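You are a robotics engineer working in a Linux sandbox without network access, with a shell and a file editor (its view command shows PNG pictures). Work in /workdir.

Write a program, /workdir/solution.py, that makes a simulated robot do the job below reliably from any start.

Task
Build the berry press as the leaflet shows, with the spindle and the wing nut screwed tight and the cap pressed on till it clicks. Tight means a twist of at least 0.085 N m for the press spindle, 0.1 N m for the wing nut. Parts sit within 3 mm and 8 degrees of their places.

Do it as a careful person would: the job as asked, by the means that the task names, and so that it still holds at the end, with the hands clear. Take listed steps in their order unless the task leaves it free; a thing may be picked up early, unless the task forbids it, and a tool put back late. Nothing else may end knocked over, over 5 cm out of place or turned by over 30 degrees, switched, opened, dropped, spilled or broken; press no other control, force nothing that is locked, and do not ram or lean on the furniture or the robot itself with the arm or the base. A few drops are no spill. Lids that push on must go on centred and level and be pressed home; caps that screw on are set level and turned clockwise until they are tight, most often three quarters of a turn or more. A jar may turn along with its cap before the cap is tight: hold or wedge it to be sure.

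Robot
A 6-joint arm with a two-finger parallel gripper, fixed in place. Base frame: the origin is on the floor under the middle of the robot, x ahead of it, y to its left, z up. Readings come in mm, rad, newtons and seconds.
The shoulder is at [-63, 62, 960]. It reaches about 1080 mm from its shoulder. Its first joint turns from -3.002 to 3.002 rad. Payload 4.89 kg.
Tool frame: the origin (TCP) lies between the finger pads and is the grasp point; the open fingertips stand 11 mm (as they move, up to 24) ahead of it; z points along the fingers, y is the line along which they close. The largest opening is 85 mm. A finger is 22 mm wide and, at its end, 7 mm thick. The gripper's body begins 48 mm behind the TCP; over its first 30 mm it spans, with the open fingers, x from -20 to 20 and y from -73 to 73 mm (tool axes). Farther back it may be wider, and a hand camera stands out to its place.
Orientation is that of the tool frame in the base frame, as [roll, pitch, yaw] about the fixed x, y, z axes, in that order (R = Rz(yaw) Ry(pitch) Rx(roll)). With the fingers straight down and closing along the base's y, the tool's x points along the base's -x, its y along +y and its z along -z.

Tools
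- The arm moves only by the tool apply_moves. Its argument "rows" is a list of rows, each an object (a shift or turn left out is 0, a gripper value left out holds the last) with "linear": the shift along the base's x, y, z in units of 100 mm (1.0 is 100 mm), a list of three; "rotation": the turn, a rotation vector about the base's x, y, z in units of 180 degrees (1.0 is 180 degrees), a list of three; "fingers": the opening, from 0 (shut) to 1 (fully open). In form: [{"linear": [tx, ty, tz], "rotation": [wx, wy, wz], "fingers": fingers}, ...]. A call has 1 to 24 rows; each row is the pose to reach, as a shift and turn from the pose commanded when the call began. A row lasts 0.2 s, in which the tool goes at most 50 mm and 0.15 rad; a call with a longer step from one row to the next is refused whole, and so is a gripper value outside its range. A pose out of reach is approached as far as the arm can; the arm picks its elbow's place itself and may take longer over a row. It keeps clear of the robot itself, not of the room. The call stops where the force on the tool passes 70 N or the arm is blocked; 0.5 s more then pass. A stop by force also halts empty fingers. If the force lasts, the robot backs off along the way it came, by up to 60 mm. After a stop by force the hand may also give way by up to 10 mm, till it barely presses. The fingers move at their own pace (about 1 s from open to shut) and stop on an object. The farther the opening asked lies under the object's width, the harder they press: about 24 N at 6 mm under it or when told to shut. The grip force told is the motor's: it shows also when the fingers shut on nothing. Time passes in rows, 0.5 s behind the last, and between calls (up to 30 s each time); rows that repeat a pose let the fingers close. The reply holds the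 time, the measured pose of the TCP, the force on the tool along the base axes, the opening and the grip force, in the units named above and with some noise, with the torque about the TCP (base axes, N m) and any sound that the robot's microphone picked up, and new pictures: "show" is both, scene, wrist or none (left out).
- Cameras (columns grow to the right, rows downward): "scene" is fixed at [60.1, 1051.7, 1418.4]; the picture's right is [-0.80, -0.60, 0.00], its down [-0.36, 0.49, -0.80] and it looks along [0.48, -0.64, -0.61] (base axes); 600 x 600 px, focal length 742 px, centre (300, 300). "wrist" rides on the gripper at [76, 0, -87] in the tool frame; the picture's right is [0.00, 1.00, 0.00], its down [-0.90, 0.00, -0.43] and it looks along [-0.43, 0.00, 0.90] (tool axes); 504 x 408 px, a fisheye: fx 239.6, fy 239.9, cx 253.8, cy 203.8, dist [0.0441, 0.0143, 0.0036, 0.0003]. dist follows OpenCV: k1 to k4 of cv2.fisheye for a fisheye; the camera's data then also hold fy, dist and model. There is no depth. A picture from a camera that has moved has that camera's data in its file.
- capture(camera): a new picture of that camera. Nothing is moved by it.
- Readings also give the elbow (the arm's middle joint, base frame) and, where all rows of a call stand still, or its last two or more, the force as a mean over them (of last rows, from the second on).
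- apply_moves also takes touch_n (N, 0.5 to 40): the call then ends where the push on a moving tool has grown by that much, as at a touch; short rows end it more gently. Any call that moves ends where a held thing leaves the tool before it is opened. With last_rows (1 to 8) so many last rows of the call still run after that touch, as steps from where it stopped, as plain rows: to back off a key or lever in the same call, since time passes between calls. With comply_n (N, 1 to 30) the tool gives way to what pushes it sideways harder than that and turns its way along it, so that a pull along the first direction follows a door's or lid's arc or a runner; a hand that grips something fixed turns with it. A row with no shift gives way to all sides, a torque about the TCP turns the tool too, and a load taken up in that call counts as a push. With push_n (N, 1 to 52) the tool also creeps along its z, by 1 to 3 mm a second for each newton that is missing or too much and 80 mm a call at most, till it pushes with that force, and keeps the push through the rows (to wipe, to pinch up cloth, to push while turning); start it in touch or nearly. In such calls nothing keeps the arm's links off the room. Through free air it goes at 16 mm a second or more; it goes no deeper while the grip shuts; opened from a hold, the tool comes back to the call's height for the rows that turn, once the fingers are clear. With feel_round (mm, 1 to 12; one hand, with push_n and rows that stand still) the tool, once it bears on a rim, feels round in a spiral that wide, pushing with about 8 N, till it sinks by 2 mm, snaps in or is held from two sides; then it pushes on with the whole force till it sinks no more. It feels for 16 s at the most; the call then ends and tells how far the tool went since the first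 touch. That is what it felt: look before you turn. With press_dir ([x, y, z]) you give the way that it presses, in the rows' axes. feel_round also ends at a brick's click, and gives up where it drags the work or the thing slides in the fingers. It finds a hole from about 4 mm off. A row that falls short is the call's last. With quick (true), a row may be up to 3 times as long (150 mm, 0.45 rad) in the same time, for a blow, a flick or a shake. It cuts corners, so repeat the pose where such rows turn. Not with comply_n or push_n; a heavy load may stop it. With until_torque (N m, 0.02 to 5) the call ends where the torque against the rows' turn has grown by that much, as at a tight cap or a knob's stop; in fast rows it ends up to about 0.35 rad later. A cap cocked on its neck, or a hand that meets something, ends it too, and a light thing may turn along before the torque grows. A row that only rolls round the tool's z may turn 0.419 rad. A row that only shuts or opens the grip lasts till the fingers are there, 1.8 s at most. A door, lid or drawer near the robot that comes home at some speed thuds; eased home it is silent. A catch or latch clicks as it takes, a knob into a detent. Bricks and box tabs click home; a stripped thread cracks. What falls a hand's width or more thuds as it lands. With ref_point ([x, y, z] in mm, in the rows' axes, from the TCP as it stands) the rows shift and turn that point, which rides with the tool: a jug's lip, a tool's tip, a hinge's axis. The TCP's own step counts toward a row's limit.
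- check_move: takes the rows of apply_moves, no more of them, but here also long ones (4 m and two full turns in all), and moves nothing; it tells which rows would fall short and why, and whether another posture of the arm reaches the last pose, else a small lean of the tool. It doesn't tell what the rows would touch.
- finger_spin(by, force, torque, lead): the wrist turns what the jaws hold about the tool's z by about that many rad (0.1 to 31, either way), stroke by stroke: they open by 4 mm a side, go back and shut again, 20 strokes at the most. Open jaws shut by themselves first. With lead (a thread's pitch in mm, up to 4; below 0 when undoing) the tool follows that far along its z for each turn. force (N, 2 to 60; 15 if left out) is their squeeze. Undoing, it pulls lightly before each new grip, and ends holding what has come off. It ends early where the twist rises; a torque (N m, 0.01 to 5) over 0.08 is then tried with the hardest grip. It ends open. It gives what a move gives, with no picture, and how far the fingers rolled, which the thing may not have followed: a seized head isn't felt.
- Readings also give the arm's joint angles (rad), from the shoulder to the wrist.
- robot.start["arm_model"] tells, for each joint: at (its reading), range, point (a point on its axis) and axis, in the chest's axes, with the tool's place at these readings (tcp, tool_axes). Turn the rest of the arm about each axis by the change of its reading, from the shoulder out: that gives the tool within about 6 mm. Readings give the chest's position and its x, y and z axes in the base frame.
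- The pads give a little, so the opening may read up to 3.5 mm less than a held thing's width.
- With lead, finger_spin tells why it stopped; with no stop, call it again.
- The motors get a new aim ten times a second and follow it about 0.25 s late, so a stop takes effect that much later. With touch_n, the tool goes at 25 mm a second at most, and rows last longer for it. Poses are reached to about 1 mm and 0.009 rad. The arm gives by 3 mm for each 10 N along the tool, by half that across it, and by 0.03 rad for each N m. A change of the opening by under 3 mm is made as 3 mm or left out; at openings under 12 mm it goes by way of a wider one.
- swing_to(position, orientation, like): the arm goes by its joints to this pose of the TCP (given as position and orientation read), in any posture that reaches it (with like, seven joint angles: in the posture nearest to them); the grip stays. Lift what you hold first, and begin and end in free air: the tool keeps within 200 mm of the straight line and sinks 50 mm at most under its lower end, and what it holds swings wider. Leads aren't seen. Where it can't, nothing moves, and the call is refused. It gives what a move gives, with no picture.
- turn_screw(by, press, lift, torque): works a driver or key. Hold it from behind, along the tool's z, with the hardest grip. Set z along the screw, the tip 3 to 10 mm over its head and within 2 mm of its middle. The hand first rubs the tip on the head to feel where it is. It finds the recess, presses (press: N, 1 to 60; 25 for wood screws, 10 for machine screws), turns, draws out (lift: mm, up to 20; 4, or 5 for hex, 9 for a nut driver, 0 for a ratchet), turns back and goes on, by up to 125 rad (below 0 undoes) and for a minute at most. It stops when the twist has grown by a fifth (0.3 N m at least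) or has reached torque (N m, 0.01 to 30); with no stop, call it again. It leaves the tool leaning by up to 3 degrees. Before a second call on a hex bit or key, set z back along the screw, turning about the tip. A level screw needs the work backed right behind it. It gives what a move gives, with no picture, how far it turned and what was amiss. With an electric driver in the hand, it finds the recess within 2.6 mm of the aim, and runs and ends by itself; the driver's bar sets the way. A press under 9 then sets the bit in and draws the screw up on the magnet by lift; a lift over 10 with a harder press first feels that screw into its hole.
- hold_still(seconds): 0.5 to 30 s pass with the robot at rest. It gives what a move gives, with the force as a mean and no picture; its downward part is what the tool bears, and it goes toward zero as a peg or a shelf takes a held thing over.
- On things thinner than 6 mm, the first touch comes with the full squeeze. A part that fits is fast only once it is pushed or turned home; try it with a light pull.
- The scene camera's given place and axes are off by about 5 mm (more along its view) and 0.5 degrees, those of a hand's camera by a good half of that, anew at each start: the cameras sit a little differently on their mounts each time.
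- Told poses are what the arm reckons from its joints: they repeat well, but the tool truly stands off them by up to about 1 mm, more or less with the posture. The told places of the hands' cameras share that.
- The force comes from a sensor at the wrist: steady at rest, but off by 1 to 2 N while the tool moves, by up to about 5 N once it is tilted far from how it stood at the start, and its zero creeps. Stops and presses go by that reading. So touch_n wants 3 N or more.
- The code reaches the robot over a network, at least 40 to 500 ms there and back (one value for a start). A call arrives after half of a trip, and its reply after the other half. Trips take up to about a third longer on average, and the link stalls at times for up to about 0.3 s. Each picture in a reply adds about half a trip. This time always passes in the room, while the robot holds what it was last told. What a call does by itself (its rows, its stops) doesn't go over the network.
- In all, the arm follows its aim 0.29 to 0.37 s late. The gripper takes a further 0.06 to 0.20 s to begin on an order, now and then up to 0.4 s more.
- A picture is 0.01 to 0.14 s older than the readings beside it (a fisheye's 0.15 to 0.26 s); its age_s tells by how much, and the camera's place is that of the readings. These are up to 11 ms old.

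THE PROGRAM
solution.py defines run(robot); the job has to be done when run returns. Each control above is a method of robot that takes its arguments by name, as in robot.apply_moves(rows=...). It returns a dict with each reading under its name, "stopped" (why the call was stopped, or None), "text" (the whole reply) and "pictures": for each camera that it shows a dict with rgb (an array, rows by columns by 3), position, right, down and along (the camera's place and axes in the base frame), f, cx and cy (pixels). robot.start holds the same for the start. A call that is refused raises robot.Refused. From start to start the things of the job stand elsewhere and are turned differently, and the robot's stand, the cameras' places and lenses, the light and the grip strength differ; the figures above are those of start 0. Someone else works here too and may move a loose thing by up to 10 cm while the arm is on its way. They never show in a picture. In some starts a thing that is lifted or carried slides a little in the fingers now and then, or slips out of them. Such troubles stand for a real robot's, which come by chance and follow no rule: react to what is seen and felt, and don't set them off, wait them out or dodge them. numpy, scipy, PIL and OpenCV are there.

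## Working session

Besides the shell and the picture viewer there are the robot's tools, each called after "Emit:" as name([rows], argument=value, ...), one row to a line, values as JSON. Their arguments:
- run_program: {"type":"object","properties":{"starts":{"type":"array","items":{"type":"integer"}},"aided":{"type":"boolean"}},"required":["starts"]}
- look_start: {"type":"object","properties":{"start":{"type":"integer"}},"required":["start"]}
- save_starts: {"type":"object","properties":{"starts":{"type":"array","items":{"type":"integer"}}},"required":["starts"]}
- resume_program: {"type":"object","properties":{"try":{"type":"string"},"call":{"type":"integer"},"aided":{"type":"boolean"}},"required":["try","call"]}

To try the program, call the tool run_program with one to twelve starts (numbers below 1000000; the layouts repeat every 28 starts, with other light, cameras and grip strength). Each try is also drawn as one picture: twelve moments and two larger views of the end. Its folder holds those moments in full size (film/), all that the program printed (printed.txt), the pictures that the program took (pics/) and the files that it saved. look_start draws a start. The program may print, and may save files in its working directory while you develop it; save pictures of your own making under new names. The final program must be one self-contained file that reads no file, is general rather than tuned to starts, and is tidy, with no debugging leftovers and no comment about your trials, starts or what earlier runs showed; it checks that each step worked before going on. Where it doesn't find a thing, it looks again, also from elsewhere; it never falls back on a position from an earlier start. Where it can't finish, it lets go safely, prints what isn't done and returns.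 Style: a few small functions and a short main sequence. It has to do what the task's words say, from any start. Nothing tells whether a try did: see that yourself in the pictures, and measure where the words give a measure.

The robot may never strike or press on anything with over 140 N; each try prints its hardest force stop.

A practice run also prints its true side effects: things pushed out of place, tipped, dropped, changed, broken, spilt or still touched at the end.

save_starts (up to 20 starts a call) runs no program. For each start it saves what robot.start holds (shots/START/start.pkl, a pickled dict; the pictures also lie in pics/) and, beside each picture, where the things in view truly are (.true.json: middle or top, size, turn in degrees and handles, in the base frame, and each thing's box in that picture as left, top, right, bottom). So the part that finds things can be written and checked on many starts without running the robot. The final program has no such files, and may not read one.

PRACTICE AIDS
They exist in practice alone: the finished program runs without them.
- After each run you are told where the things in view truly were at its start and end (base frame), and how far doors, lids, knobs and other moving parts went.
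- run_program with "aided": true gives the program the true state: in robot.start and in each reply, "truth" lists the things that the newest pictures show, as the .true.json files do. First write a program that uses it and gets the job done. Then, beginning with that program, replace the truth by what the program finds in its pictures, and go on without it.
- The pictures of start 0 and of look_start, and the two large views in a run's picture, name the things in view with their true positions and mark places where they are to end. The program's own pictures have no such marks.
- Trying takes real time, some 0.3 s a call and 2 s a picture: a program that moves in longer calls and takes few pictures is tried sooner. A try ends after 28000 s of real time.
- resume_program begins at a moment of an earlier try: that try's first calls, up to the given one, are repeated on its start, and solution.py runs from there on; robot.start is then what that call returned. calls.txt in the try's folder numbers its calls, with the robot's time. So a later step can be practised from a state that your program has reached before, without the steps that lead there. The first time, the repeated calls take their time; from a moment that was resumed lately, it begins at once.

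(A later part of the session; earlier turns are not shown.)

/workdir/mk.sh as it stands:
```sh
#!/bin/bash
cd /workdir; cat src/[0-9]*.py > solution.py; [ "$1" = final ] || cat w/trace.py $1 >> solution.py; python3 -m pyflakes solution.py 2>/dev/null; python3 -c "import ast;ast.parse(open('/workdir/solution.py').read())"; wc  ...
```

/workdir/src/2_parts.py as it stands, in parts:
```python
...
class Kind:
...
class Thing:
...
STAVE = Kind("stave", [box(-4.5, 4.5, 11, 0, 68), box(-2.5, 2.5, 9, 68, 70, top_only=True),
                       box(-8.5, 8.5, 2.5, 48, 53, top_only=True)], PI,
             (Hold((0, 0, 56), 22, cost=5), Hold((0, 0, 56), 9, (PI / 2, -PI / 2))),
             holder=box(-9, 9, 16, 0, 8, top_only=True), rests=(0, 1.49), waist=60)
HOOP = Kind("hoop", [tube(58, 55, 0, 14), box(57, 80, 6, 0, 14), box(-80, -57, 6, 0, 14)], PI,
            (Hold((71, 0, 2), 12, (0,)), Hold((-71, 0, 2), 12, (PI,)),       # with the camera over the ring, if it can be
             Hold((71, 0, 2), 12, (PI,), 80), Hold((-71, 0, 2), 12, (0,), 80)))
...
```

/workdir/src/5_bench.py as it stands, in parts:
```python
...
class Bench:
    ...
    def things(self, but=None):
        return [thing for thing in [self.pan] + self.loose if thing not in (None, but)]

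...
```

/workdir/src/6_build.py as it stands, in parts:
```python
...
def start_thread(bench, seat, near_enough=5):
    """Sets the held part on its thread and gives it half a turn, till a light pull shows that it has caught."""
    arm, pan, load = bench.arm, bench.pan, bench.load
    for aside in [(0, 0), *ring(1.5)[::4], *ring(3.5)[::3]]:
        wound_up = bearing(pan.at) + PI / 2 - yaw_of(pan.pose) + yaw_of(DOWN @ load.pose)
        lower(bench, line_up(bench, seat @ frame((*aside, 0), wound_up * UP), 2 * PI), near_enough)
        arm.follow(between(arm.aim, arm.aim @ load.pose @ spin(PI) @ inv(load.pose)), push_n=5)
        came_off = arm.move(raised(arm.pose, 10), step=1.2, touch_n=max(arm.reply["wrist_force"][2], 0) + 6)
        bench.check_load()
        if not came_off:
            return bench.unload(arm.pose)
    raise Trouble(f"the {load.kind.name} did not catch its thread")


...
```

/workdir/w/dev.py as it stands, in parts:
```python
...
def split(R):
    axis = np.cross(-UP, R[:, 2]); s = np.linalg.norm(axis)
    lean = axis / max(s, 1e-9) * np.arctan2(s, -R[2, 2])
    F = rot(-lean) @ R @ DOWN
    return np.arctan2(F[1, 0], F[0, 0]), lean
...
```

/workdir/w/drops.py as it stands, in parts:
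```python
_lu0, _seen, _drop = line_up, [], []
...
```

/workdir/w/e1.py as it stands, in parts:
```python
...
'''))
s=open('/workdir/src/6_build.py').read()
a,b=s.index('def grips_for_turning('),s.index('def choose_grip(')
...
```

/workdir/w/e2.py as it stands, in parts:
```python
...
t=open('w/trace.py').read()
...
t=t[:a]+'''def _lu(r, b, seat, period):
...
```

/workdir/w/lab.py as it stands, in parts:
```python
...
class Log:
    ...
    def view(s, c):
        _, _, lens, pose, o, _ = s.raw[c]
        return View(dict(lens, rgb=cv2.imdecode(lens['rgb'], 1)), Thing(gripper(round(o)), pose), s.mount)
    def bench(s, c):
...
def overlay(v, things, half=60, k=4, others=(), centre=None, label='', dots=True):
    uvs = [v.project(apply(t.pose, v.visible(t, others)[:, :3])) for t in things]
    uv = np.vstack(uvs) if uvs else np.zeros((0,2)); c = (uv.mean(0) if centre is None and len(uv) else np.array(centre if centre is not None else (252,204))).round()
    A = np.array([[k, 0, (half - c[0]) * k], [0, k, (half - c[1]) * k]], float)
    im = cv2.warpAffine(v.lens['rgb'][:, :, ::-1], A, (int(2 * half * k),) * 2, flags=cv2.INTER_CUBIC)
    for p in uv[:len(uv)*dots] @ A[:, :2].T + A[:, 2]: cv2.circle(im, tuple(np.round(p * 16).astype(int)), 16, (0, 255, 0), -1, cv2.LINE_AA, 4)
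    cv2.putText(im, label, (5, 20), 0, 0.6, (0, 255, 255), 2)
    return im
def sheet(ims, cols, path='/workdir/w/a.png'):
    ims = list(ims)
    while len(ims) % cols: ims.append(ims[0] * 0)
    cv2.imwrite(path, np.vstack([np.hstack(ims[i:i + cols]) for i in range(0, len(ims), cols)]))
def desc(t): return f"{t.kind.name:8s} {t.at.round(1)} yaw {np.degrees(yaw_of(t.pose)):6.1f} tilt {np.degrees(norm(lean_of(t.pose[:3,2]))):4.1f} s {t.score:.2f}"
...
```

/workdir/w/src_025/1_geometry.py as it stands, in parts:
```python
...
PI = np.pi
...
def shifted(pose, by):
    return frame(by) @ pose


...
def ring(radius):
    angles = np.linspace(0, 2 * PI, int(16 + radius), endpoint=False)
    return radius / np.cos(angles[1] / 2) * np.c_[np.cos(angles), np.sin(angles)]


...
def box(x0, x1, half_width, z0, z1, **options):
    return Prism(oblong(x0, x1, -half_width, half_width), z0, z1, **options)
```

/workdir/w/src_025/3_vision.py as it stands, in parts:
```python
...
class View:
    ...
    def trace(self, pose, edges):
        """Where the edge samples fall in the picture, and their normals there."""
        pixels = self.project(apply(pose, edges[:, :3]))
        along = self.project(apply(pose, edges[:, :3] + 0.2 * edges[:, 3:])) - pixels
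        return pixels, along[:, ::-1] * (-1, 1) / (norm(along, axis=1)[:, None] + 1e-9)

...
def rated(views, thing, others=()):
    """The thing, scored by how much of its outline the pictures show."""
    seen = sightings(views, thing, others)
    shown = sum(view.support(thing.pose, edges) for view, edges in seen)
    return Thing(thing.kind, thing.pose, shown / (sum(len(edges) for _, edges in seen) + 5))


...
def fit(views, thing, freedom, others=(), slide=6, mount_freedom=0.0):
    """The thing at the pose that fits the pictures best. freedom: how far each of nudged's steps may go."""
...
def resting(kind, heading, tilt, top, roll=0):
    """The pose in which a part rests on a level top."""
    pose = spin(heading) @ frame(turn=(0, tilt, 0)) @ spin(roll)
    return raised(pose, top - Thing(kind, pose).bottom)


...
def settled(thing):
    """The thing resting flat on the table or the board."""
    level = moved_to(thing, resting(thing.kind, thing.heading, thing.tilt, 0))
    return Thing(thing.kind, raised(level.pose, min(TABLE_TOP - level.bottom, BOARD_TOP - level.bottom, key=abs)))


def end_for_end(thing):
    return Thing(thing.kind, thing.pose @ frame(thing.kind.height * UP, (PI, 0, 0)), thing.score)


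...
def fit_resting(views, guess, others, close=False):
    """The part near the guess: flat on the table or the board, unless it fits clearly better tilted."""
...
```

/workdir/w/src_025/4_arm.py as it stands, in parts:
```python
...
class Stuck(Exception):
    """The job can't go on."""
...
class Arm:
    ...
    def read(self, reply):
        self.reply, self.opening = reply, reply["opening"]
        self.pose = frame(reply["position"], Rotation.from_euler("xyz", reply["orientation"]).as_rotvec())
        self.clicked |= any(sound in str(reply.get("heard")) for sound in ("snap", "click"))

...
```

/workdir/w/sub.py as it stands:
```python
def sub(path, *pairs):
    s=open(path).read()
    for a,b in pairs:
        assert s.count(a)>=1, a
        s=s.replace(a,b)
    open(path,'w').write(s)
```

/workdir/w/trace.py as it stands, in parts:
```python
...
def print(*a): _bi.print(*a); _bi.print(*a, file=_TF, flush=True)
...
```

```bash
cd /workdir/w; python3 - <<'EOF'
from sub import sub
sub('/workdir/src/6_build.py',
("for aside in [(0, 0), *ring(1.5)[::4], *ring(3.5)[::3]]:","for aside in (0, 0), (1.5, 0), (-1.5, 0), (0, 1.5), (0, -1.5), (3.5, 0), (-3.5, 0), (0, 3.5), (0, -3.5):"),
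)
EOF
cat > t45.py <<'EOF'
exec(open('/workdir/w/lab.py').read())
ims=[]
for r,c,at,hd in (('024_start24',57,(319.7,723.1,754.5),-89.8),('024_start14',57,(270.3,708.2,754.6),89.3),('024_start12',223,(554.6,665.5,754.3),14.9)):
    L=Log(r); ids=[i for i in L.ids if i<=c][-2:]; vs=[L.view(i) for i in ids]; b=L.bench(ids[-1])
    g=Thing(STAVE,shifted(resting(STAVE,np.radians(hd),1.49,750),(at[0],at[1],0)))
    others=[t for t in b.things() if norm(t.at-at)>25]
    print([ (t['centre'],t['yaw'],t['tilt']) for t in b.truth or [] if 'stave' in t['name'] and t['tilt']>30])
    f=fit_resting(vs,g,others,True); print(desc(f),f.middle, desc(rated(vs,settled(end_for_end(f)),others)))
    ims+=[overlay(v,[f],half=50,k=5,label=r) for v in vs]
sheet(ims[::2]+ims[1::2],3)
EOF
python3 t45.py
```

```text
[([411.0, 865.0, 759.0], -17.0, 89)]
stave    [321.1 658.8 739.4] yaw   74.8 tilt 89.9 s 0.33 [320.97 693.8  739.42] stave    [320.9 728.7 744.6] yaw  -89.8 tilt 85.4 s -0.11
[]
stave    [268.8 708.9 748.3] yaw   75.9 tilt 97.1 s 0.26 [270.16 743.61 743.97] stave    [271.6 778.5 744.6] yaw  -92.3 tilt 85.4 s -0.04
[([587.0, 674.0, 757.0], -75.0, 85)]
stave    [554.7 665.5 754.3] yaw   14.9 tilt 85.4 s 0.39 [588.39 674.48 757.13] stave    [622.1 683.5 754.6] yaw -165.1 tilt 85.4 s 0.29
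```

View /workdir/w/a.png

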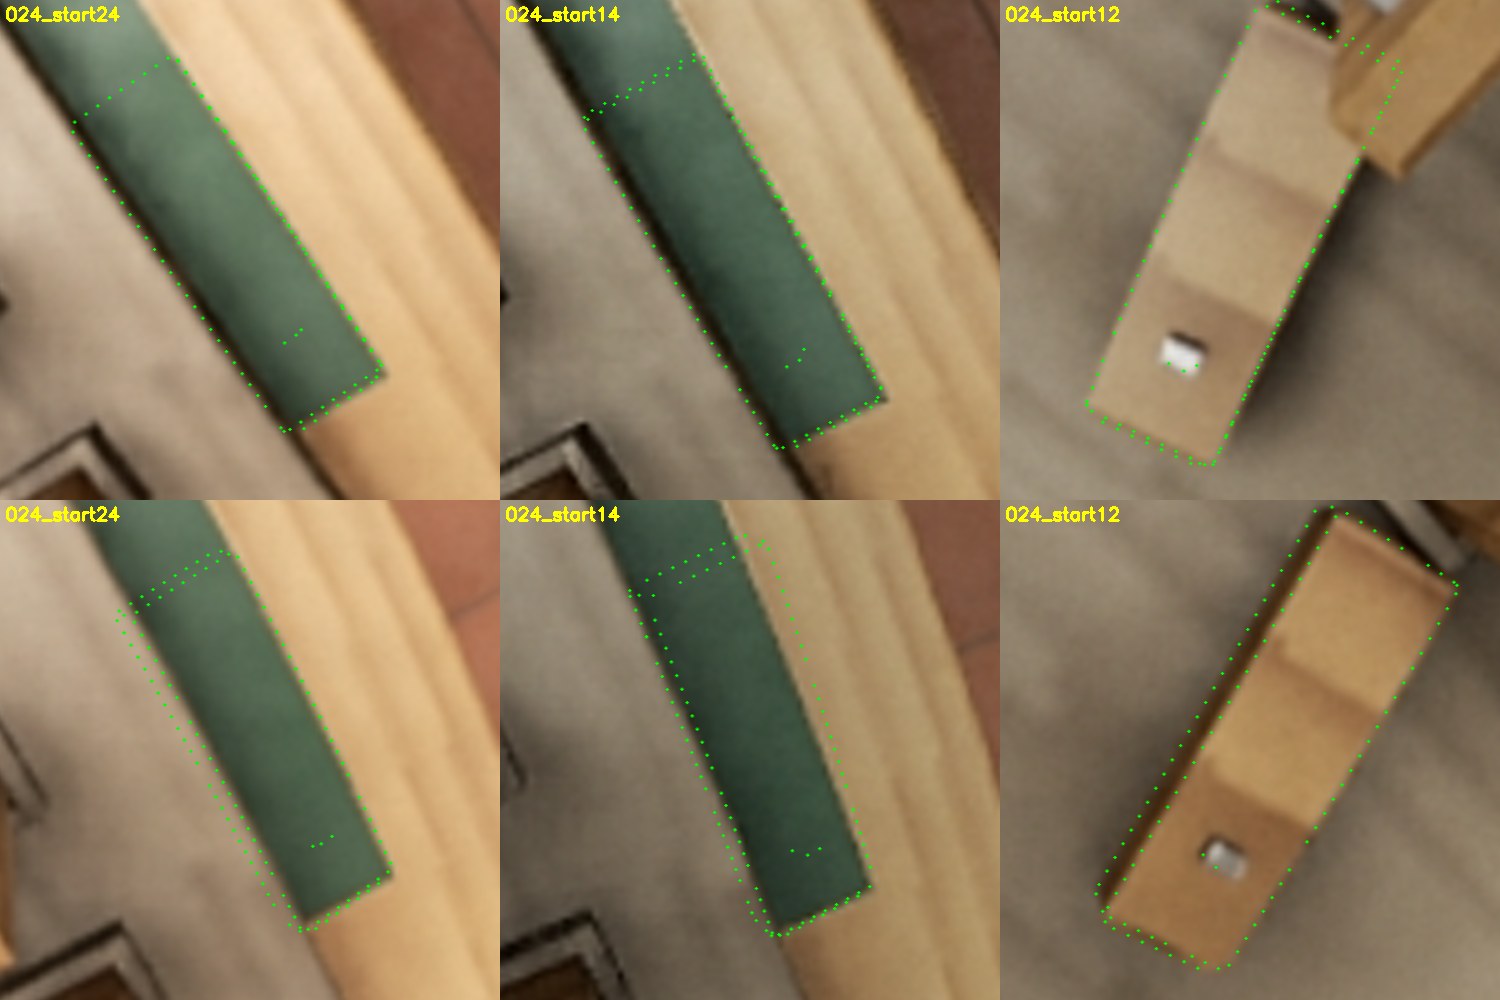

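```bash
cd /workdir/w; cat > t46.py <<'EOF'
exec(open('/workdir/w/lab.py').read())
import re,os
S2=Kind("stave",STAVE.solids[:2]+[box(-8.5,8.5,2.5,48,53)],PI,STAVE.holds,holder=STAVE.holder,rests=STAVE.rests,waist=60)
S3=Kind("stave",STAVE.solids[:2]+[box(-8.5,8.5,2.5,47.5,52.5)],PI,STAVE.holds,holder=STAVE.holder,rests=STAVE.rests,waist=60)
for r in sys.argv[1:]:
    r=os.path.basename(r); L=Log(r); R=[]; Q=[]
    for l in open(f'/workdir/runs/{r}/trace.txt'):
        m=re.match(r'\[.* c(\d+)\] measure \w+ stave \[(.*?)\]',l)
        if m:
            c=int(m.group(1)); at=np.array(m.group(2).split(),float); ids=[i for i in L.ids if i<=c][-2:]; vs=[L.view(i) for i in ids]; b=L.bench(c)
            p=min((t for t in b.loose if t.kind is STAVE),key=lambda t:norm(t.at-at)); o=b.things(p)
            fs=[fit_resting(vs,Thing(K,p.pose),o,True) for K in (STAVE,S2,S3)]; R.append([f.score for f in fs]+[norm(fs[1].at-fs[0].at)])
    R=np.array(R); print(r,R.mean(0),R.min(0),R.max(0)[-1])
if '57' in r or 1:
    L=Log('024_start12'); ids=[i for i in L.ids if i<=223][-2:]; vs=[L.view(i) for i in ids]; b=L.bench(223); at=(554.6,665.5,754.3); others=[t for t in b.things() if norm(t.at-at)>25]
    for K in (STAVE,S2,S3):
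        g=Thing(K,shifted(resting(K,0.26,1.49,750),(at[0],at[1],0))); e=end_for_end(g)
        print([round(fit(vs,t,(5,5,4,12,12,8),others,8).score,2) for t in (g,e,settled(e))])
EOF
(python3 t46.py ../runs/025_start{57,64,65,66,68,70} > o1 2>&1 & python3 t46.py ../runs/025_start{74,76,78,80,82,83} > o2 2>&1; wait); cat o1; head -6 o2
```

```text
025_start57 [0.38 0.36 0.36 0.02] [0.29 0.28 0.29 0.01] 0.0345151282746542
025_start64 [0.32 0.3  0.31 0.03] [0.26 0.25 0.26 0.  ] 0.05370624986655111
025_start65 [0.37 0.34 0.35 0.02] [0.27 0.24 0.26 0.01] 0.03743713493647412
025_start66 [0.33 0.31 0.32 0.03] [0.28 0.26 0.28 0.01] 0.03949984706337904
025_start68 [0.33 0.32 0.32 0.04] [0.19 0.18 0.18 0.01] 0.23725818559260145
025_start70 [0.4  0.39 0.38 0.02] [0.35 0.34 0.34 0.01] 0.0344333826951185
[np.float64(0.46), np.float64(0.38), np.float64(0.3)]
[np.float64(0.43), np.float64(0.36), np.float64(0.29)]
[np.float64(0.42), np.float64(0.36), np.float64(0.28)]
025_start74 [0.35 0.33 0.33 0.02] [0.29 0.28 0.29 0.01] 0.060448907994813325
025_start76 [0.32 0.3  0.3  0.04] [0.28 0.26 0.25 0.01] 0.0776358066058752
025_start78 [0.34 0.33 0.33 0.03] [0.29 0.28 0.28 0.01] 0.039217257492824294
025_start80 [0.36 0.34 0.34 0.02] [0.33 0.31 0.3  0.  ] 0.035833039585167405
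025_start82 [0.37 0.35 0.35 0.02] [0.29 0.28 0.27 0.02] 0.0339958553697866
025_start83 [0.32 0.31 0.3  0.03] [0.28 0.27 0.27 0.02] 0.05197961097035552
```

```bash
cd /workdir; cat > w/drops2.py <<'EOF'
_install0 = install
def install(bench, kind, seat, action):
    if kind is HOOP and norm(bench.pan.at[:2] - (565, 420)) > 5: raise Stuck('end of test')
    if norm(bench.pan.at[:2] - (565, 420)) < 5: _seen.extend(['stave'] * 9 + ['hoop', 'plate', 'block', 'washer', 'wing nut', 'cap'])
    return _install0(bench, kind, seat, action)
EOF
./mk.sh "w/drops.py w/drops2.py"
```

```text
1345 solution.py
```

Emit:
run_program(starts=[66,24,14,9,27,12], aided=true)

```text
start 66: the program ran to its end; ended at 1327 s after 511 calls; force stops 0; side effects: none; picture: runs/026_start66/film.png
truly, at the start (base frame, mm): iron press pan middle [555.0, 420.0, 769.0], turned -90.0 degrees; oak stave middle [425.0, 750.0, 785.0], turned 0.0 degrees; oak stave middle [425.0, 705.0, 785.0], turned 0.0 degrees; oak stave middle [425.0, 660.0, 785.0], turned 0.0 degrees; oak stave middle [425.0, 615.0, 785.0], turned 0.0 degrees; oak stave middle [425.0, 570.0, 785.0], turned 0.0 degrees; oak stave middle [485.0, 750.0, 785.0], turned 0.0 degrees; oak stave middle [485.0, 705.0, 785.0], turned 0.0 degrees; oak stave middle [485.0, 660.0, 785.0], turned 0.0 degrees; oak stave middle [485.0, 615.0, 785.0], turned 0.0 degrees; oak stave middle [485.0, 570.0, 785.0], turned 0.0 degrees; steel hoop middle [595.0, 660.0, 757.0], turned -90.0 degrees; pressing plate middle [605.0, 160.0, 783.0], turned -90.0 degrees; pressing block middle [390.0, 331.0, 757.0], turned -117.0 degrees; pressing block middle [430.0, 255.0, 757.0], turned -90.0 degrees; thrust washer middle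 [624.0, 58.0, 754.0], turned 83.0 degrees
truly, at the end (base frame, mm): iron press pan middle [555.0, 420.0, 769.0], turned -90.0 degrees; oak stave middle [611.0, 405.0, 809.0], turned 72.0 degrees; oak stave middle [536.0, 460.0, 809.0], turned 36.0 degrees; oak stave middle [593.0, 381.0, 809.0], turned 36.0 degrees; oak stave middle [565.0, 469.0, 809.0], turned 0.0 degrees; oak stave middle [536.0, 381.0, 809.0], turned -36.0 degrees; oak stave middle [565.0, 372.0, 809.0], turned 0.0 degrees; oak stave middle [594.0, 459.0, 809.0], turned -36.0 degrees; oak stave middle [519.0, 405.0, 809.0], turned 108.0 degrees; oak stave middle [611.0, 435.0, 809.0], turned -72.0 degrees; oak stave middle [519.0, 435.0, 809.0], turned 72.0 degrees; steel hoop middle [565.0, 421.0, 835.0], turned 90.0 degrees; pressing plate middle [565.0, 420.0, 817.0], turned -60.0 degrees; pressing block middle [565.0, 420.0, 857.0], turned -90.0 degrees; pressing block middle [565.0, 420.0, 871.0], turned 180.0 degrees; thrust washer middle [565.0, 420.0, 882.0], turned 108.0 degrees
Trying again: the stave slipped out of the fingers.
The press is built.

start 24: the program ran to its end; ended at 1517 s after 851 calls; force stops 0; side effects: none; picture: runs/026_start24/film.png
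truly, at the start (base frame, mm): iron press pan middle [472.0, 541.0, 769.0], turned -173.0 degrees; oak stave middle [375.0, 850.0, 785.0], turned 0.0 degrees; oak stave middle [375.0, 805.0, 785.0], turned 0.0 degrees; oak stave middle [375.0, 760.0, 785.0], turned 0.0 degrees; oak stave middle [375.0, 715.0, 785.0], turned 0.0 degrees; oak stave middle [375.0, 670.0, 785.0], turned 0.0 degrees; oak stave middle [435.0, 850.0, 785.0], turned 0.0 degrees; oak stave middle [435.0, 805.0, 785.0], turned 0.0 degrees; oak stave middle [435.0, 760.0, 785.0], turned 0.0 degrees; oak stave middle [435.0, 715.0, 785.0], turned 0.0 degrees; oak stave middle [435.0, 670.0, 785.0], turned 0.0 degrees; steel hoop middle [545.0, 760.0, 757.0], turned -90.0 degrees; pressing plate middle [555.0, 260.0, 783.0], turned -90.0 degrees; pressing block middle [450.0, 355.0, 757.0], turned -90.0 degrees; pressing block middle [380.0, 355.0, 757.0], turned -90.0 degrees; thrust washer middle [369.0, 235.0, 754.0], turned 102.0 degrees
truly, at the end (base frame, mm): iron press pan middle [472.0, 541.0, 769.0], turned -173.0 degrees; oak stave middle [425.0, 525.0, 809.0], turned -83.0 degrees; oak stave middle [515.0, 507.0, 809.0], turned -119.0 degrees; oak stave middle [453.0, 575.0, 809.0], turned 25.0 degrees; oak stave middle [493.0, 487.0, 809.0], turned 25.0 degrees; oak stave middle [482.0, 578.0, 809.0], turned -11.0 degrees; oak stave middle [463.0, 872.0, 759.0], turned -83.0 degrees; oak stave middle [463.0, 483.0, 809.0], turned -11.0 degrees; oak stave middle [509.0, 563.0, 809.0], turned -47.0 degrees; oak stave middle [437.0, 498.0, 809.0], turned 133.0 degrees; oak stave middle [521.0, 536.0, 809.0], turned 97.0 degrees; steel hoop middle [545.0, 760.0, 757.0], turned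 -90.0 degrees; pressing plate middle [555.0, 260.0, 783.0], turned -90.0 degrees; pressing block middle [450.0, 355.0, 757.0], turned -90.0 degrees; pressing block middle [380.0, 355.0, 757.0], turned -90.0 degrees; thrust washer middle [369.0, 235.0, 754.0], turned 102.0 degrees
Trying again: the stave slipped out of the fingers.
Trying again: the stave slipped out of the fingers.
Trying again: the stave slipped out of the fingers.
Trying again: the stave was not found.
Trying again: the stave was not found.
Trying again: the arm stopped on its way (None).
Trying again: the stave was not found.
Trying again: the arm stopped on its way (None).
Trying again: the arm stopped on its way (None).
Trying again: the stave was not found.
Trying again: the arm stopped on its way (None).
Stopped: the stave could not be fitted. Not done: stave, hoop, spindle, plate, block, block, washer, wing nut, cap.

start 14: the program ran to its end; ended at 2797 s after 1374 calls; force stops 0; side effects: none; picture: runs/026_start14/film.png
truly, at the start (base frame, mm): iron press pan middle [439.0, 578.0, 769.0], turned 43.0 degrees; oak stave middle [325.0, 900.0, 785.0], turned 0.0 degrees; oak stave middle [325.0, 855.0, 785.0], turned 0.0 degrees; oak stave middle [325.0, 810.0, 785.0], turned 0.0 degrees; oak stave middle [325.0, 765.0, 785.0], turned 0.0 degrees; oak stave middle [325.0, 720.0, 785.0], turned 0.0 degrees; oak stave middle [385.0, 900.0, 785.0], turned 0.0 degrees; oak stave middle [385.0, 855.0, 785.0], turned 0.0 degrees; oak stave middle [385.0, 810.0, 785.0], turned 0.0 degrees; oak stave middle [385.0, 765.0, 785.0], turned 0.0 degrees; oak stave middle [385.0, 720.0, 785.0], turned 0.0 degrees; steel hoop middle [495.0, 810.0, 757.0], turned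 -90.0 degrees; pressing plate middle [505.0, 310.0, 783.0], turned -90.0 degrees; pressing block middle [400.0, 405.0, 757.0], turned -90.0 degrees; pressing block middle [296.0, 385.0, 757.0], turned 37.0 degrees; thrust washer middle [498.0, 138.0, 744.0], turned -102.0 degrees
truly, at the end (base frame, mm): iron press pan middle [439.0, 578.0, 769.0], turned 43.0 degrees; oak stave middle [468.0, 618.0, 809.0], turned -47.0 degrees; oak stave middle [452.0, 541.0, 809.0], turned -155.0 degrees; oak stave middle [422.0, 537.0, 809.0], turned -12.0 degrees; oak stave middle [396.0, 553.0, 809.0], turned -47.0 degrees; oak stave middle [390.0, 609.0, 809.0], turned 61.0 degrees; oak stave middle [457.0, 815.0, 764.0], turned -98.0 degrees; oak stave middle [411.0, 629.0, 809.0], turned 24.0 degrees; oak stave middle [384.0, 580.0, 809.0], turned 97.0 degrees; oak stave middle [474.0, 561.0, 809.0], turned 60.0 degrees; oak stave middle [442.0, 633.0, 809.0], turned -11.0 degrees; steel hoop middle [495.0, 810.0, 757.0], turned -90.0 degrees; pressing plate middle [505.0, 310.0, 783.0], turned -90.0 degrees; pressing block middle [400.0, 405.0, 757.0], turned -90.0 degrees; pressing block middle [296.0, 385.0, 757.0], turned 37.0 degrees; thrust washer middle [498.0, 138.0, 744.0], turned -102.0 degrees
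Trying again: the stave slipped out of the fingers.
Trying again: the arm stopped on its way (None).
Trying again: the stave was not found.
Trying again: the stave slipped out of the fingers.
Trying again: the arm stopped on its way (None).
Trying again: the stave was not found.
Trying again: the stave slipped out of the fingers.
Trying again: the stave has moved.
Trying again: the stave slipped out of the fingers.
Trying again: the fingers missed the stave.
Trying again: the stave was not found.
Trying again: the stave was not found.
Trying again: the stave was not found.
Trying again: the arm stopped on its way (None).
Trying again: the stave was not found.
Trying again: the arm stopped on its way (None).
Trying again: the stave was not found.
Stopped: the stave could not be fitted. Not done: stave, hoop, spindle, plate, block, block, washer, wing nut, cap.

start 9: the program ran to its end; ended at 1009 s after 365 calls; force stops 0; side effects: none; picture: runs/026_start9/film.png
truly, at the start (base frame, mm): iron press pan middle [393.0, 592.0, 769.0], turned 102.0 degrees; oak stave middle [375.0, 900.0, 785.0], turned 0.0 degrees; oak stave middle [375.0, 855.0, 785.0], turned 0.0 degrees; oak stave middle [375.0, 810.0, 785.0], turned 0.0 degrees; oak stave middle [375.0, 765.0, 785.0], turned 0.0 degrees; oak stave middle [375.0, 720.0, 785.0], turned 0.0 degrees; oak stave middle [435.0, 900.0, 785.0], turned 0.0 degrees; oak stave middle [435.0, 855.0, 785.0], turned 0.0 degrees; oak stave middle [435.0, 810.0, 785.0], turned 0.0 degrees; oak stave middle [435.0, 765.0, 785.0], turned 0.0 degrees; oak stave middle [435.0, 720.0, 785.0], turned 0.0 degrees; steel hoop middle [545.0, 810.0, 757.0], turned -90.0 degrees; pressing plate middle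 [555.0, 310.0, 783.0], turned -90.0 degrees; pressing block middle [450.0, 405.0, 757.0], turned -90.0 degrees; pressing block middle [345.0, 397.0, 757.0], turned 167.0 degrees; thrust washer middle [373.0, 182.0, 744.0], turned -82.0 degrees
truly, at the end (base frame, mm): iron press pan middle [393.0, 592.0, 769.0], turned 102.0 degrees; oak stave middle [374.0, 637.0, 809.0], turned 12.0 degrees; oak stave middle [360.0, 541.0, 808.0], turned -24.0 degrees; oak stave middle [375.0, 812.0, 762.0], turned 0.0 degrees; oak stave middle [381.0, 741.0, 768.0], turned 2.0 degrees; oak stave middle [336.0, 721.0, 763.0], turned -180.0 degrees; oak stave middle [466.0, 897.0, 767.0], turned -180.0 degrees; oak stave middle [334.0, 595.0, 809.0], turned -96.0 degrees; oak stave middle [435.0, 810.0, 762.0], turned -1.0 degrees; oak stave middle [436.0, 741.0, 777.0], turned 0.0 degrees; oak stave middle [435.0, 709.0, 784.0], turned 0.0 degrees; steel hoop middle [545.0, 810.0, 757.0], turned -90.0 degrees; pressing plate middle [555.0, 310.0, 783.0], turned -90.0 degrees; pressing block middle [450.0, 405.0, 757.0], turned -90.0 degrees; pressing block middle [345.0, 397.0, 757.0], turned 167.0 degrees; thrust washer middle [373.0, 182.0, 744.0], turned -82.0 degrees
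Trying again: the stave slipped out of the fingers.
Trying again: the stave slipped out of the fingers.
Trying again: the stave is not at its seat.
Trying again: the stave did not go in.
Trying again: the stave did not go in.
Trying again: the stave slipped out of the fingers.
Trying again: the stave did not go in.
Trying again: the stave did not go in.
Trying again: the stave did not go in.
Stopped: the stave could not be fitted. Not done: stave, stave, stave, stave, stave, stave, stave, stave, hoop, spindle, plate, block, block, washer, wing nut, cap.

start 27: the program ran to its end; ended at 1096 s after 517 calls; force stops 0; side effects: none; picture: runs/026_start27/film.png
truly, at the start (base frame, mm): iron press pan middle [583.0, 448.0, 769.0], turned -5.0 degrees; oak stave middle [475.0, 800.0, 785.0], turned 0.0 degrees; oak stave middle [475.0, 755.0, 785.0], turned 0.0 degrees; oak stave middle [475.0, 710.0, 785.0], turned 0.0 degrees; oak stave middle [475.0, 665.0, 785.0], turned 0.0 degrees; oak stave middle [475.0, 620.0, 785.0], turned 0.0 degrees; oak stave middle [535.0, 800.0, 785.0], turned 0.0 degrees; oak stave middle [535.0, 755.0, 785.0], turned 0.0 degrees; oak stave middle [535.0, 710.0, 785.0], turned 0.0 degrees; oak stave middle [535.0, 665.0, 785.0], turned 0.0 degrees; oak stave middle [535.0, 620.0, 785.0], turned 0.0 degrees; steel hoop middle [645.0, 710.0, 757.0], turned -90.0 degrees; pressing plate middle [655.0, 210.0, 783.0], turned -90.0 degrees; pressing block middle [550.0, 305.0, 757.0], turned -90.0 degrees; pressing block middle [446.0, 366.0, 757.0], turned -128.0 degrees; thrust washer middle [550.0, 215.0, 754.0], turned -90.0 degrees
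truly, at the end (base frame, mm): iron press pan middle [583.0, 448.0, 769.0], turned -5.0 degrees; oak stave middle [633.0, 454.0, 809.0], turned 85.0 degrees; oak stave middle [565.0, 413.0, 809.0], turned -23.0 degrees; oak stave middle [543.0, 434.0, 809.0], turned -59.0 degrees; oak stave middle [626.0, 483.0, 809.0], turned 121.0 degrees; oak stave middle [536.0, 462.0, 809.0], turned 85.0 degrees; oak stave middle [621.0, 426.0, 809.0], turned 49.0 degrees; oak stave middle [603.0, 503.0, 809.0], turned -23.0 degrees; oak stave middle [547.0, 489.0, 809.0], turned 49.0 degrees; oak stave middle [595.0, 411.0, 809.0], turned 13.0 degrees; oak stave middle [573.0, 505.0, 809.0], turned 13.0 degrees; steel hoop middle [645.0, 710.0, 757.0], turned -90.0 degrees; pressing plate middle [655.0, 210.0, 783.0], turned -90.0 degrees; pressing block middle [550.0, 305.0, 757.0], turned -90.0 degrees; pressing block middle [446.0, 366.0, 757.0], turned -128.0 degrees; thrust washer middle [550.0, 215.0, 754.0], turned -90.0 degrees
Trying again: the stave slipped out of the fingers.
Trying again: the stave was not found.
Trying again: the stave slipped out of the fingers.
Trying again: the stave slipped out of the fingers.
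Stopped: end of test. Not done: hoop, spindle, plate, block, block, washer, wing nut, cap.

start 12: the program ran to its end; ended at 2662 s after 1592 calls; force stops 0; side effects: none; picture: runs/026_start12/film.png
truly, at the start (base frame, mm): iron press pan middle [605.0, 470.0, 769.0], turned -90.0 degrees; oak stave middle [475.0, 800.0, 785.0], turned 0.0 degrees; oak stave middle [475.0, 755.0, 785.0], turned 0.0 degrees; oak stave middle [475.0, 710.0, 785.0], turned 0.0 degrees; oak stave middle [475.0, 665.0, 785.0], turned 0.0 degrees; oak stave middle [475.0, 620.0, 785.0], turned 0.0 degrees; oak stave middle [535.0, 800.0, 785.0], turned 0.0 degrees; oak stave middle [535.0, 755.0, 785.0], turned 0.0 degrees; oak stave middle [535.0, 710.0, 785.0], turned 0.0 degrees; oak stave middle [535.0, 665.0, 785.0], turned 0.0 degrees; oak stave middle [535.0, 620.0, 785.0], turned 0.0 degrees; steel hoop middle [443.0, 482.0, 757.0], turned 86.0 degrees; pressing plate middle [655.0, 210.0, 783.0], turned -90.0 degrees; pressing block middle [550.0, 305.0, 757.0], turned -90.0 degrees; pressing block middle [480.0, 305.0, 757.0], turned -90.0 degrees; thrust washer middle [704.0, 81.0, 744.0], turned -179.0 degrees
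truly, at the end (base frame, mm): iron press pan middle [605.0, 470.0, 769.0], turned -90.0 degrees; oak stave middle [616.0, 422.0, 809.0], turned 0.0 degrees; oak stave middle [569.0, 485.0, 809.0], turned 72.0 degrees; oak stave middle [660.0, 532.0, 806.0], turned -36.0 degrees; oak stave middle [616.0, 518.0, 809.0], turned 0.0 degrees; oak stave middle [643.0, 431.0, 809.0], turned 36.0 degrees; oak stave middle [661.0, 485.0, 809.0], turned -72.0 degrees; oak stave middle [661.0, 455.0, 809.0], turned 72.0 degrees; oak stave middle [644.0, 510.0, 809.0], turned -36.0 degrees; oak stave middle [587.0, 509.0, 809.0], turned 36.0 degrees; oak stave middle [569.0, 454.0, 809.0], turned 108.0 degrees; steel hoop middle [443.0, 482.0, 757.0], turned 86.0 degrees; pressing plate middle [655.0, 210.0, 783.0], turned -90.0 degrees; pressing block middle [550.0, 305.0, 757.0], turned -90.0 degrees; pressing block middle [480.0, 305.0, 757.0], turned -90.0 degrees; thrust washer middle [704.0, 81.0, 744.0], turned -179.0 degrees
Trying again: the stave slipped out of the fingers.
Trying again: the stave slipped out of the fingers.
Trying again: the stave was not found.
Trying again: the stave is not at its seat.
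Trying again: the stave slipped out of the fingers.
Trying again: the fingers missed the stave.
Trying again: the stave slipped out of the fingers.
Trying again: the fingers missed the stave.
Trying again: the fingers missed the stave.
Trying again: the stave slipped out of the fingers.
Trying again: the fingers missed the stave.
Trying again: the arm stopped on its way (None).
Trying again: the stave was not found.
Trying again: the stave was not found.
Trying again: the stave was not found.
Trying again: the stave was not found.
Trying again: the stave was not found.
Trying again: the stave was not found.
Trying again: the stave was not found.
Trying again: the stave was not found.
Stopped: the stave could not be fitted. Not done: stave, hoop, spindle, plate, block, block, washer, wing nut, cap.
```

```bash
cd /workdir; grep -A12 'measure True spindle' runs/026_start66/trace.txt | cut -c1-170; for s in 24 14; do echo == $s; grep -E 'FAULT|Trying|truth|measure (False|True stave.*tilt [1-9][0-9])' runs/026_start$s/trace.txt | cut -c1-135 | head -34; done
```

```text
[ 623.7 c264] measure True spindle [610.  279.6 750. ] yaw 0.0 tilt 0.0 s 0.42 d[ 0.1  0.  -0.1] r[0. 0. 0.] [0.42, 0.33]
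[ 623.7 c264]   grip w 14 yaw 0 lean 0 gap 10.0 | yaw 30 lean 0 gap 10.0 | cost 0 0 0
[ 627.5 c266]   stayed spindle True d[0.9 0.  0. ] r[0. 0. 0.] s 0.42
[ 632.9 c267]   feel 0.1  [-0. -0.] F [0.0, 0.0, 0.4] o 27.6
[ 644.3 c272]   stayed pan True d[-0.1  0.3  0. ] r[0. 0. 0.] s 0.37
[ 652.3 c274]   feel 4.0 touch [ 0.2 -0.4] F [0.3, -0.1, -1.8] o 14.0
[ 658.2 c275]    call apply_moves {'push_n': 5} stopped: None heard: None [565.1, 419.9, 891.4] F [-0.2, -0.1, 4.7] T [-0.02, 0.08, 0.0] o 14.0 []
[ 660.7 c276]    call apply_moves {'touch_n': 10.7} stopped: stopped in row 8: the force on the tool changed by as much as was asked; the commanded pose now lies on the r
[ 722.9 c277]    call finger_spin {'by': 15, 'force': 15, 'torque': 0.12, 'lead': 1.0} stopped: None heard: None [565.8, 419.6, 888.6] F [-0.3, -0.2, 0.0] T [0.03, -0.05,
[ 786.1 c278]    call finger_spin {'by': 15, 'force': 15, 'torque': 0.12, 'lead': 1.0} stopped: None heard: None [564.7, 419.6, 884.1] F [-0.2, 0.3, 0.5] T [-0.05, -0.03,
[ 815.4 c279]    call finger_spin {'by': 15, 'force': 15, 'torque': 0.12, 'lead': 1.0} stopped: the twist at the wrist rose to the torque asked for heard: None [565.1, 41
[ 826.2 c285]   SITS spindle True d[ 0.  -0.1  0.6] r[-0.5 -0.1  0. ] s 0.51
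[ 833.3 c289] measure True plate [604.9 159.7 749.8] yaw -0.0 tilt 0.0 s 0.69 d[ 0.4 -0.1  0.1] r[0. 0. 0.] [0.68, 0.67]
== 24
[ 106.7 c43] FAULT drop False stave at [435. 849. 859.]
Trying again: the stave slipped out of the fingers.
[ 120.2 c51] measure False stave [434.5 849.4 749.9] yaw 89.4 tilt 0.0 s 0.18 d[-0.5 -0.9 -0. ] r[-0.2  0.1 -1.2] []
[ 138.4 c63] measure True stave [428.3 868.  755. ] yaw 16.8 tilt 90.1 s 0.23 d[-1.3  0.6 -0.5] r[-0.1  1.   3.5] [0.24, 0.21]
[ 138.4 c63]   truth [463.0, 872.0, 759.0] yaw -83.0 tilt 90 mine [463.  872.8 754.9]
[ 238.5 c115] FAULT drop False stave at [374. 805. 824.]
Trying again: the stave slipped out of the fingers.
[ 380.4 c187] FAULT drop False stave at [434. 715. 824.]
Trying again: the stave slipped out of the fingers.
[ 555.5 c273] measure False stave [427.4 866.9 754.4] yaw 5.1 tilt 85.4 s 0.16 d[ 0.4 -1.  -1.1] r[ 2.3 -5.  -9. ] []
[ 573.3 c285] measure False stave [326.9 728.8 757.4] yaw -176.1 tilt 90.5 s 0.19 d[ 0.6  2.4 71.7] r[-172.6    4.5    0.9] []
[ 577.9 c289] measure False stave [286.6 737.4 748.5] yaw -171.6 tilt 90.4 s 0.19 d[ 1.5 12.4 72.1] r[-172.5    1.4   -0.1] []
[ 583.3 c293] measure False stave [495.9 875.9 756.2] yaw -176.4 tilt 93.2 s 0.17 d[ 3.9 -5.3 67.3] r[-178.2   -3.9    2.1] []
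[ 628.6 c319] measure False stave [297.9 383.3 735.3] yaw -96.0 tilt 109.8 s 0.05 d[ 9.3  1.  -1. ] r[-6.5 18.8  1.4] []
Trying again: the stave was not found.
[ 690.5 c357] measure False stave [326.7 730.9 758.3] yaw -176.8 tilt 90.5 s 0.18 d[ 0.4 -2.4  0.9] r[ 2.5 -0.5  2.3] []
[ 695.6 c361] measure False stave [427.7 867.2 754.5] yaw 4.5 tilt 85.4 s 0.15 d[-0.1 -4.5 -1.6] r[ 3.7 -0.  -0.3] []
[ 701.0 c365] measure False stave [286.6 738.1 748.5] yaw -171.5 tilt 89.8 s 0.20 d[ 1.2 11.5 72.7] r[-173.4    2.    -0.6] []
[ 746.3 c391] measure False stave [291.5 392.9 744.2] yaw -92.3 tilt 90.6 s 0.08 d[ 3.6 -6.9 -1.2] r[-0.6 -1.5  8. ] []
Trying again: the stave was not found.
[ 808.1 c429] measure False stave [327.  794.9 761.6] yaw 175.8 tilt 99.6 s 0.16 d[-0.   5.1  5.5] r[-0.6  0.8 -2.5] []
[ 813.3 c433] measure False stave [495.8 876.5 756.5] yaw -179.3 tilt 93.8 s 0.18 d[ 3.5 -4.8 67.3] r[-178.4   -8.6    1.1] []
[ 818.7 c437] measure False stave [286.6 740.8 749.6] yaw -171.1 tilt 91.4 s 0.18 d[  1.8 -11.9   0.9] r[ 7.4 -0.3  1.5] []
Trying again: the arm stopped on its way (None).
[ 927.7 c500] measure False stave [326.4 727.8 748.6] yaw -176.6 tilt 80.8 s 0.19 d[ 1.1  2.7 72.4] r[179.6  -4.3  -1.5] []
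[ 932.9 c504] measure False stave [428.7 868.5 752.3] yaw 9.1 tilt 86.5 s 0.19 d[ 2.3 -3.3 -0.5] r[2.2 1.  2.9] []
[ 938.4 c508] measure False stave [286.6 740.8 749.2] yaw -171.2 tilt 91.3 s 0.18 d[  1.5 -11.9   0.3] r[6.7 0.1 1.7] []
Trying again: the stave was not found.
[1037.5 c568] measure False stave [326.8 730.7 757.8] yaw -176.8 tilt 90.6 s 0.19 d[ 0.7 -2.8  0.7] r[-0.3 -0.4  2.2] []
[1042.7 c572] measure False stave [495.8 875.9 756.5] yaw -177.6 tilt 93.8 s 0.19 d[ 3.5 -5.3 67.1] r[-178.    -5.5    1.2] []
[1048.1 c576] measure False stave [286.6 744.6 749.3] yaw -171.1 tilt 91.3 s 0.17 d[  1.9 -12.2   0.3] r[7.6 0.  1.8] []
Trying again: the arm stopped on its way (None).
[1157.6 c639] measure False stave [327.  728.2 757.8] yaw -176.2 tilt 90.8 s 0.18 d[ 0.3 -1.7 70.4] r[-174.7    4.     0.6] []
[1162.8 c643] measure False stave [496.1 877.8 754.1] yaw -177.5 tilt 90.2 s 0.17 d[ 1.7  0.7 67.8] r[179.9  -2.4  -1.4] []
== 14
[ 181.3 c67] FAULT drop False stave at [426. 757. 859.]
Trying again: the stave slipped out of the fingers.
[ 197.2 c75] measure False stave [384.5 896.6 751.5] yaw 89.2 tilt 14.0 s 0.09 d[-2.8 -0.2  1.6] r[ -0.9 -14.   -0.9] []
[ 218.3 c87] measure False stave [277.4 759.7 758.3] yaw -176.3 tilt 91.5 s 0.13 d[-0.2 -0.9 72. ] r[-174.3    2.3    0.2] []
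[ 224.1 c91] measure False stave [236.8 778.9 749.1] yaw -171.3 tilt 91.5 s 0.18 d[  1.5 -12.    2.2] r[ 5.6 -0.3 -0.1] []
[ 229.9 c95] measure False stave [243.2 812.9 790.2] yaw -172.1 tilt 90.3 s 0.12 d[  1.6 -27.7  79.6] r[-173.4    0.3   -3.3] []
[ 282.1 c121] measure False stave [339.7   6.4 755.1] yaw 175.0 tilt 93.3 s 0.11 d[ 0.6  9.5 14.6] r[-0.  -0.6  0.1] []
[ 290.5 c125] measure False stave [283.2 504.9 769.6] yaw -165.3 tilt 88.9 s 0.09 d[-0.6  9.5 -4.1] r[-2.4  0.2 -1.9] []
[ 296.3 c129] measure False stave [281.1 536.9 720.4] yaw 160.3 tilt 92.5 s 0.04 d[-12.7 -42.2  77.6] r[-179.2   -5.3    1.6] []
Trying again: the arm stopped on its way (None).
[ 363.6 c162] measure False stave [384.  896.8 750.9] yaw 90.3 tilt 14.0 s 0.13 d[-2.6  0.3  1. ] r[ -0.4 -14.    0.2] []
[ 384.9 c174] measure False stave [277.2 760.  758.6] yaw -176.5 tilt 91.6 s 0.13 d[-0.1  1.6 65.5] r[-174.3    2.2   -0.2] []
[ 390.7 c178] measure False stave [237.1 789.7 748.4] yaw -171.0 tilt 91.2 s 0.18 d[  1.4 -12.9   0.1] r[ 4.7 -0.1  0.5] []
[ 396.5 c182] measure False stave [277.2 864.1 755.2] yaw -178.5 tilt 90.5 s 0.15 d[ 0.6 -6.1 -0.4] r[3.4 0.3 0.4] []
[ 448.7 c208] measure False stave [340.    6.1 754.1] yaw 173.9 tilt 92.8 s 0.11 d[ 0.3  9.5 14.2] r[-0.4 -0.6 -1. ] []
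[ 457.1 c212] measure False stave [268.6 576.9 795.3] yaw -114.1 tilt 93.9 s -0.01 d[-13.1   0.1  -1.5] r[ 0.6 -3.1 -2.8] []
[ 463.1 c216] measure False stave [268.3 666.5 789.2] yaw -112.7 tilt 89.6 s 0.00 d[-6.2  1.2  3.5] r[ 0.  -6.9 -3.4] []
[ 520.1 c244] measure False stave [571.7 251.2 758.7] yaw 172.1 tilt 90.4 s 0.16 d[ 0.9 -0.8 -4.6] r[ 3.9  0.3 -6.6] []
[ 528.6 c248] measure False stave [269.3 707.7 746.6] yaw 84.8 tilt 94.0 s 0.24 d[ 8.6  0.3 13.3] r[  0.5   8.9 -14.2] []
Trying again: the stave was not found.
[ 629.4 c298] FAULT drop False stave at [352. 714. 859.]
Trying again: the stave slipped out of the fingers.
[ 645.0 c306] measure False stave [326.6 852.1 749.2] yaw 89.2 tilt 1.0 s 0.10 d[-2.7 -1.9 -0.7] r[-0.3 -0.9 -0.7] []
[ 666.0 c318] measure False stave [271.3 709.6 741.2] yaw 74.7 tilt 92.6 s 0.27 d[ 9.   0.6 68.3] r[-177.2  -22.7    2.9] []
[ 671.6 c322] measure False stave [229.6 714.7 760.7] yaw -173.9 tilt 84.6 s 0.16 d[ 7.3 -1.4 67.1] r[178.4  -6.6  -0.8] []
[ 677.4 c326] measure False stave [277.2 761.8 759.2] yaw -176.5 tilt 90.9 s 0.14 d[ -1.2 -11.9  69.8] r[-178.8    3.1   -0. ] []
[ 729.7 c352] measure False stave [339.4   6.7 755.5] yaw 175.2 tilt 93.5 s 0.12 d[ 1.   9.1 14.5] r[-0.6 -0.9  0.1] []
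[ 738.3 c356] measure False stave [260.3 585.5 768.6] yaw -102.1 tilt 114.6 s -0.04 d[13.   1.  -3.5] r[-10.5  15.8   1.8] []
[ 744.0 c360] measure False stave [286.  435.9 737.4] yaw 177.3 tilt 90.0 s 0.14 d[-7.5 15.  75.4] r[179.5  11.9  -0.1] []
Trying again: the arm stopped on its way (None).
[ 811.0 c393] measure False stave [325.7 853.8 749.8] yaw 89.2 tilt 0.0 s 0.10 d[-0.9 -1.  -0.1] r[-0.2  0.1 -0.8] []
[ 831.8 c405] measure False stave [271.2 709.4 741.1] yaw 74.7 tilt 92.2 s 0.29 d[ 9.1  0.6 68.9] r[-177.2  -22.8    3.6] []
[ 837.4 c409] measure False stave [229.3 769.9 778.7] yaw 158.6 tilt 89.7 s 0.11 d[ 8.6 14.9 68. ] r[-174.7  -28.    -0.6] []
[ 843.5 c413] measure False stave [330.1 857.7 740.5] yaw 86.7 tilt 18.6 s 0.14 d[ 3.6 -5.1 -9.5] r[ -0.6 -18.6  -2.3] []
```

```bash
cd /workdir; for r in 026_start66 025_start82 023_start33; do echo == $r; grep -B3 -A4 'slipped' runs/$r/trace.txt | cut -c1-330; done; cd w; cat > t47.py <<'EOF'
exec(open('/workdir/w/lab.py').read())
for r in ('026_start66','025_start82','023_start33','023_start40'):
    L=Log(r); C=list(L.calls.values())
    for a,b,c in zip(C,C[1:],C[2:]):
        if c[4]['opening']<1 and b[4]['opening']>5 and b[4]['grip_force']>5:
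            print(r,[(e[1],e[4]['time'],e[4]['position'],e[4]['opening'],e[4].get('heard')) for e in (a,b,c)], c[4]['stopped'])
EOF
python3 t47.py
```

```text
== 026_start66
[ 385.8 c158]   stayed stave True d[0.1 0.3 0. ] r[0.  0.  0.1] s 0.36
[ 389.3 c159]   feel 0.3  [0.  0.3] F [-0.3, -0.4, 0.2] o 22.8
[ 395.1 c162]    call apply_moves {} stopped: stopped in row 5: the held thing left the tool; the commanded pose is now the measured one heard: None [485.4, 614.1, 936.9] F [0.2, 0.5, -0.6] T [-0.08, 0.02, -0.01] o 0.0 []
Trying again: the stave slipped out of the fingers.
[ 405.6 c168] measure True stave [485.8 613.9 749.9] yaw 90.0 tilt 0.0 s 0.31 d[-1.4 -0.3  0.1] r[0.  0.1 0.1] [0.26, 0.48]
[ 405.6 c168]   grip w 9 yaw 180 lean 0 gap 10.0 | yaw 108 lean 0 gap 5.9 | cost 0 2 0
[ 412.7 c170]   stayed stave True d[0.4 0.6 0. ] r[ 0.   0.  -0.6] s 0.37
[ 416.2 c171]   feel 0.2  [-0.5  0.2] F [0.1, -0.5, 0.0] o 22.8
== 025_start82
[ 925.1 c341]   stayed block True d[0.2 0.3 0. ] r[ 0.   0.  -0.1] s 0.62
[ 928.3 c342]   feel 0.0  [ 0.1 -0.1] F [0.2, -0.9, 0.5] o 42.3
[ 935.1 c345]    call apply_moves {} stopped: stopped in row 11: the held thing left the tool; the commanded pose is now the measured one heard: None [303.4, 402.3, 893.1] F [-0.1, -0.5, -0.3] T [0.07, -0.02, -0.01] o 0.0 []
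Trying again: the block slipped out of the fingers.
[ 945.8 c351] measure False block [303.9 339.7 758. ] yaw 124.0 tilt 8.3 s 0.01 d[-5.4 -2.7  8.1] r[-5.  -6.8 -1.2] []
[ 966.5 c363] measure True block [304.5 400.1 749.9] yaw 95.6 tilt 0.0 s 0.51 d[ 0.6 -0.2  0. ] r[ 0.  0. -0.] [0.52, 0.48]
[ 966.5 c363]   grip w 28 yaw 96 lean 0 gap 3.2 | yaw -9 lean 0 gap 3.3 | cost 0 1 23
[ 971.6 c365]   stayed block True d[-0.1  0.1  0. ] r[0.  0.  0.3] s 0.66
== 023_start33
[ 342.1 c155]   stayed stave True d[-0.5 -0.4  0. ] r[ 0.   0.  -0.2] s 0.31
[ 345.1 c156]   feel 0.7  [ 0.5 -0.1] F [-0.2, -0.4, 0.3] o 23.6
[ 350.0 c159]    call apply_moves {} stopped: stopped in row 4: the held thing left the tool; the commanded pose is now the measured one heard: None [488.4, 595.5, 927.0] F [-0.7, 0.2, -0.8] T [-0.05, -0.09, 0.0] o 0.0 []
Trying again: the stave slipped out of the fingers.
[ 359.1 c165] measure False 0.03 stave [487.8 595.5 750. ] yaw -179.2 tilt 0.0 s 1.00 d[0. 0. 0.] r[0. 0. 0.] []
[ 373.7 c175] measure True 0.29 stave [484.9 615.5 749.9] yaw -179.4 tilt 0.0 s 0.29 d[ 0.1 -0.   0. ] r[0.  0.  1.2] [0.21, 0.3]
[ 373.7 c175]   grip w 9 yaw -179 lean 0 gap 10.0 | yaw 5 lean 0 gap 5.9 |
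[ 380.3 c177]   stayed stave True d[ 0.5 -0.1  0. ] r[0.  0.  0.1] s 0.20
026_start66 [(160, 391.1, [485.4, 615.1, 830.0], 8.7, None), (161, 392.8, [485.5, 614.1, 849.6], 8.7, None), (162, 395.1, [485.4, 614.1, 936.9], 0.0, None)] stopped in row 5: the held thing left the tool; the commanded pose is now the measured one
025_start82 [(343, 929.9, [298.7, 342.5, 774.9], 28.0, None), (344, 931.6, [298.4, 342.6, 794.9], 28.0, None), (345, 935.1, [303.4, 402.3, 893.1], 0.0, None)] stopped in row 11: the held thing left the tool; the commanded pose is now the measured one
023_start33 [(157, 346.8, [485.3, 614.6, 830.4], 8.8, None), (158, 348.3, [484.6, 613.9, 849.1], 8.8, None), (159, 350.0, [488.4, 595.5, 927.0], 0.0, None)] stopped in row 4: the held thing left the tool; the commanded pose is now the measured one
023_start40 [(470, 1092.6, [466.1, 37.3, 769.6], 21.6, None), (471, 1094.0, [465.6, 37.5, 789.5], 21.6, None), (472, 1096.2, [522.6, 204.3, 853.4], 0.0, None)] stopped in row 8: the held thing left the tool; the commanded pose is now the measured one
```

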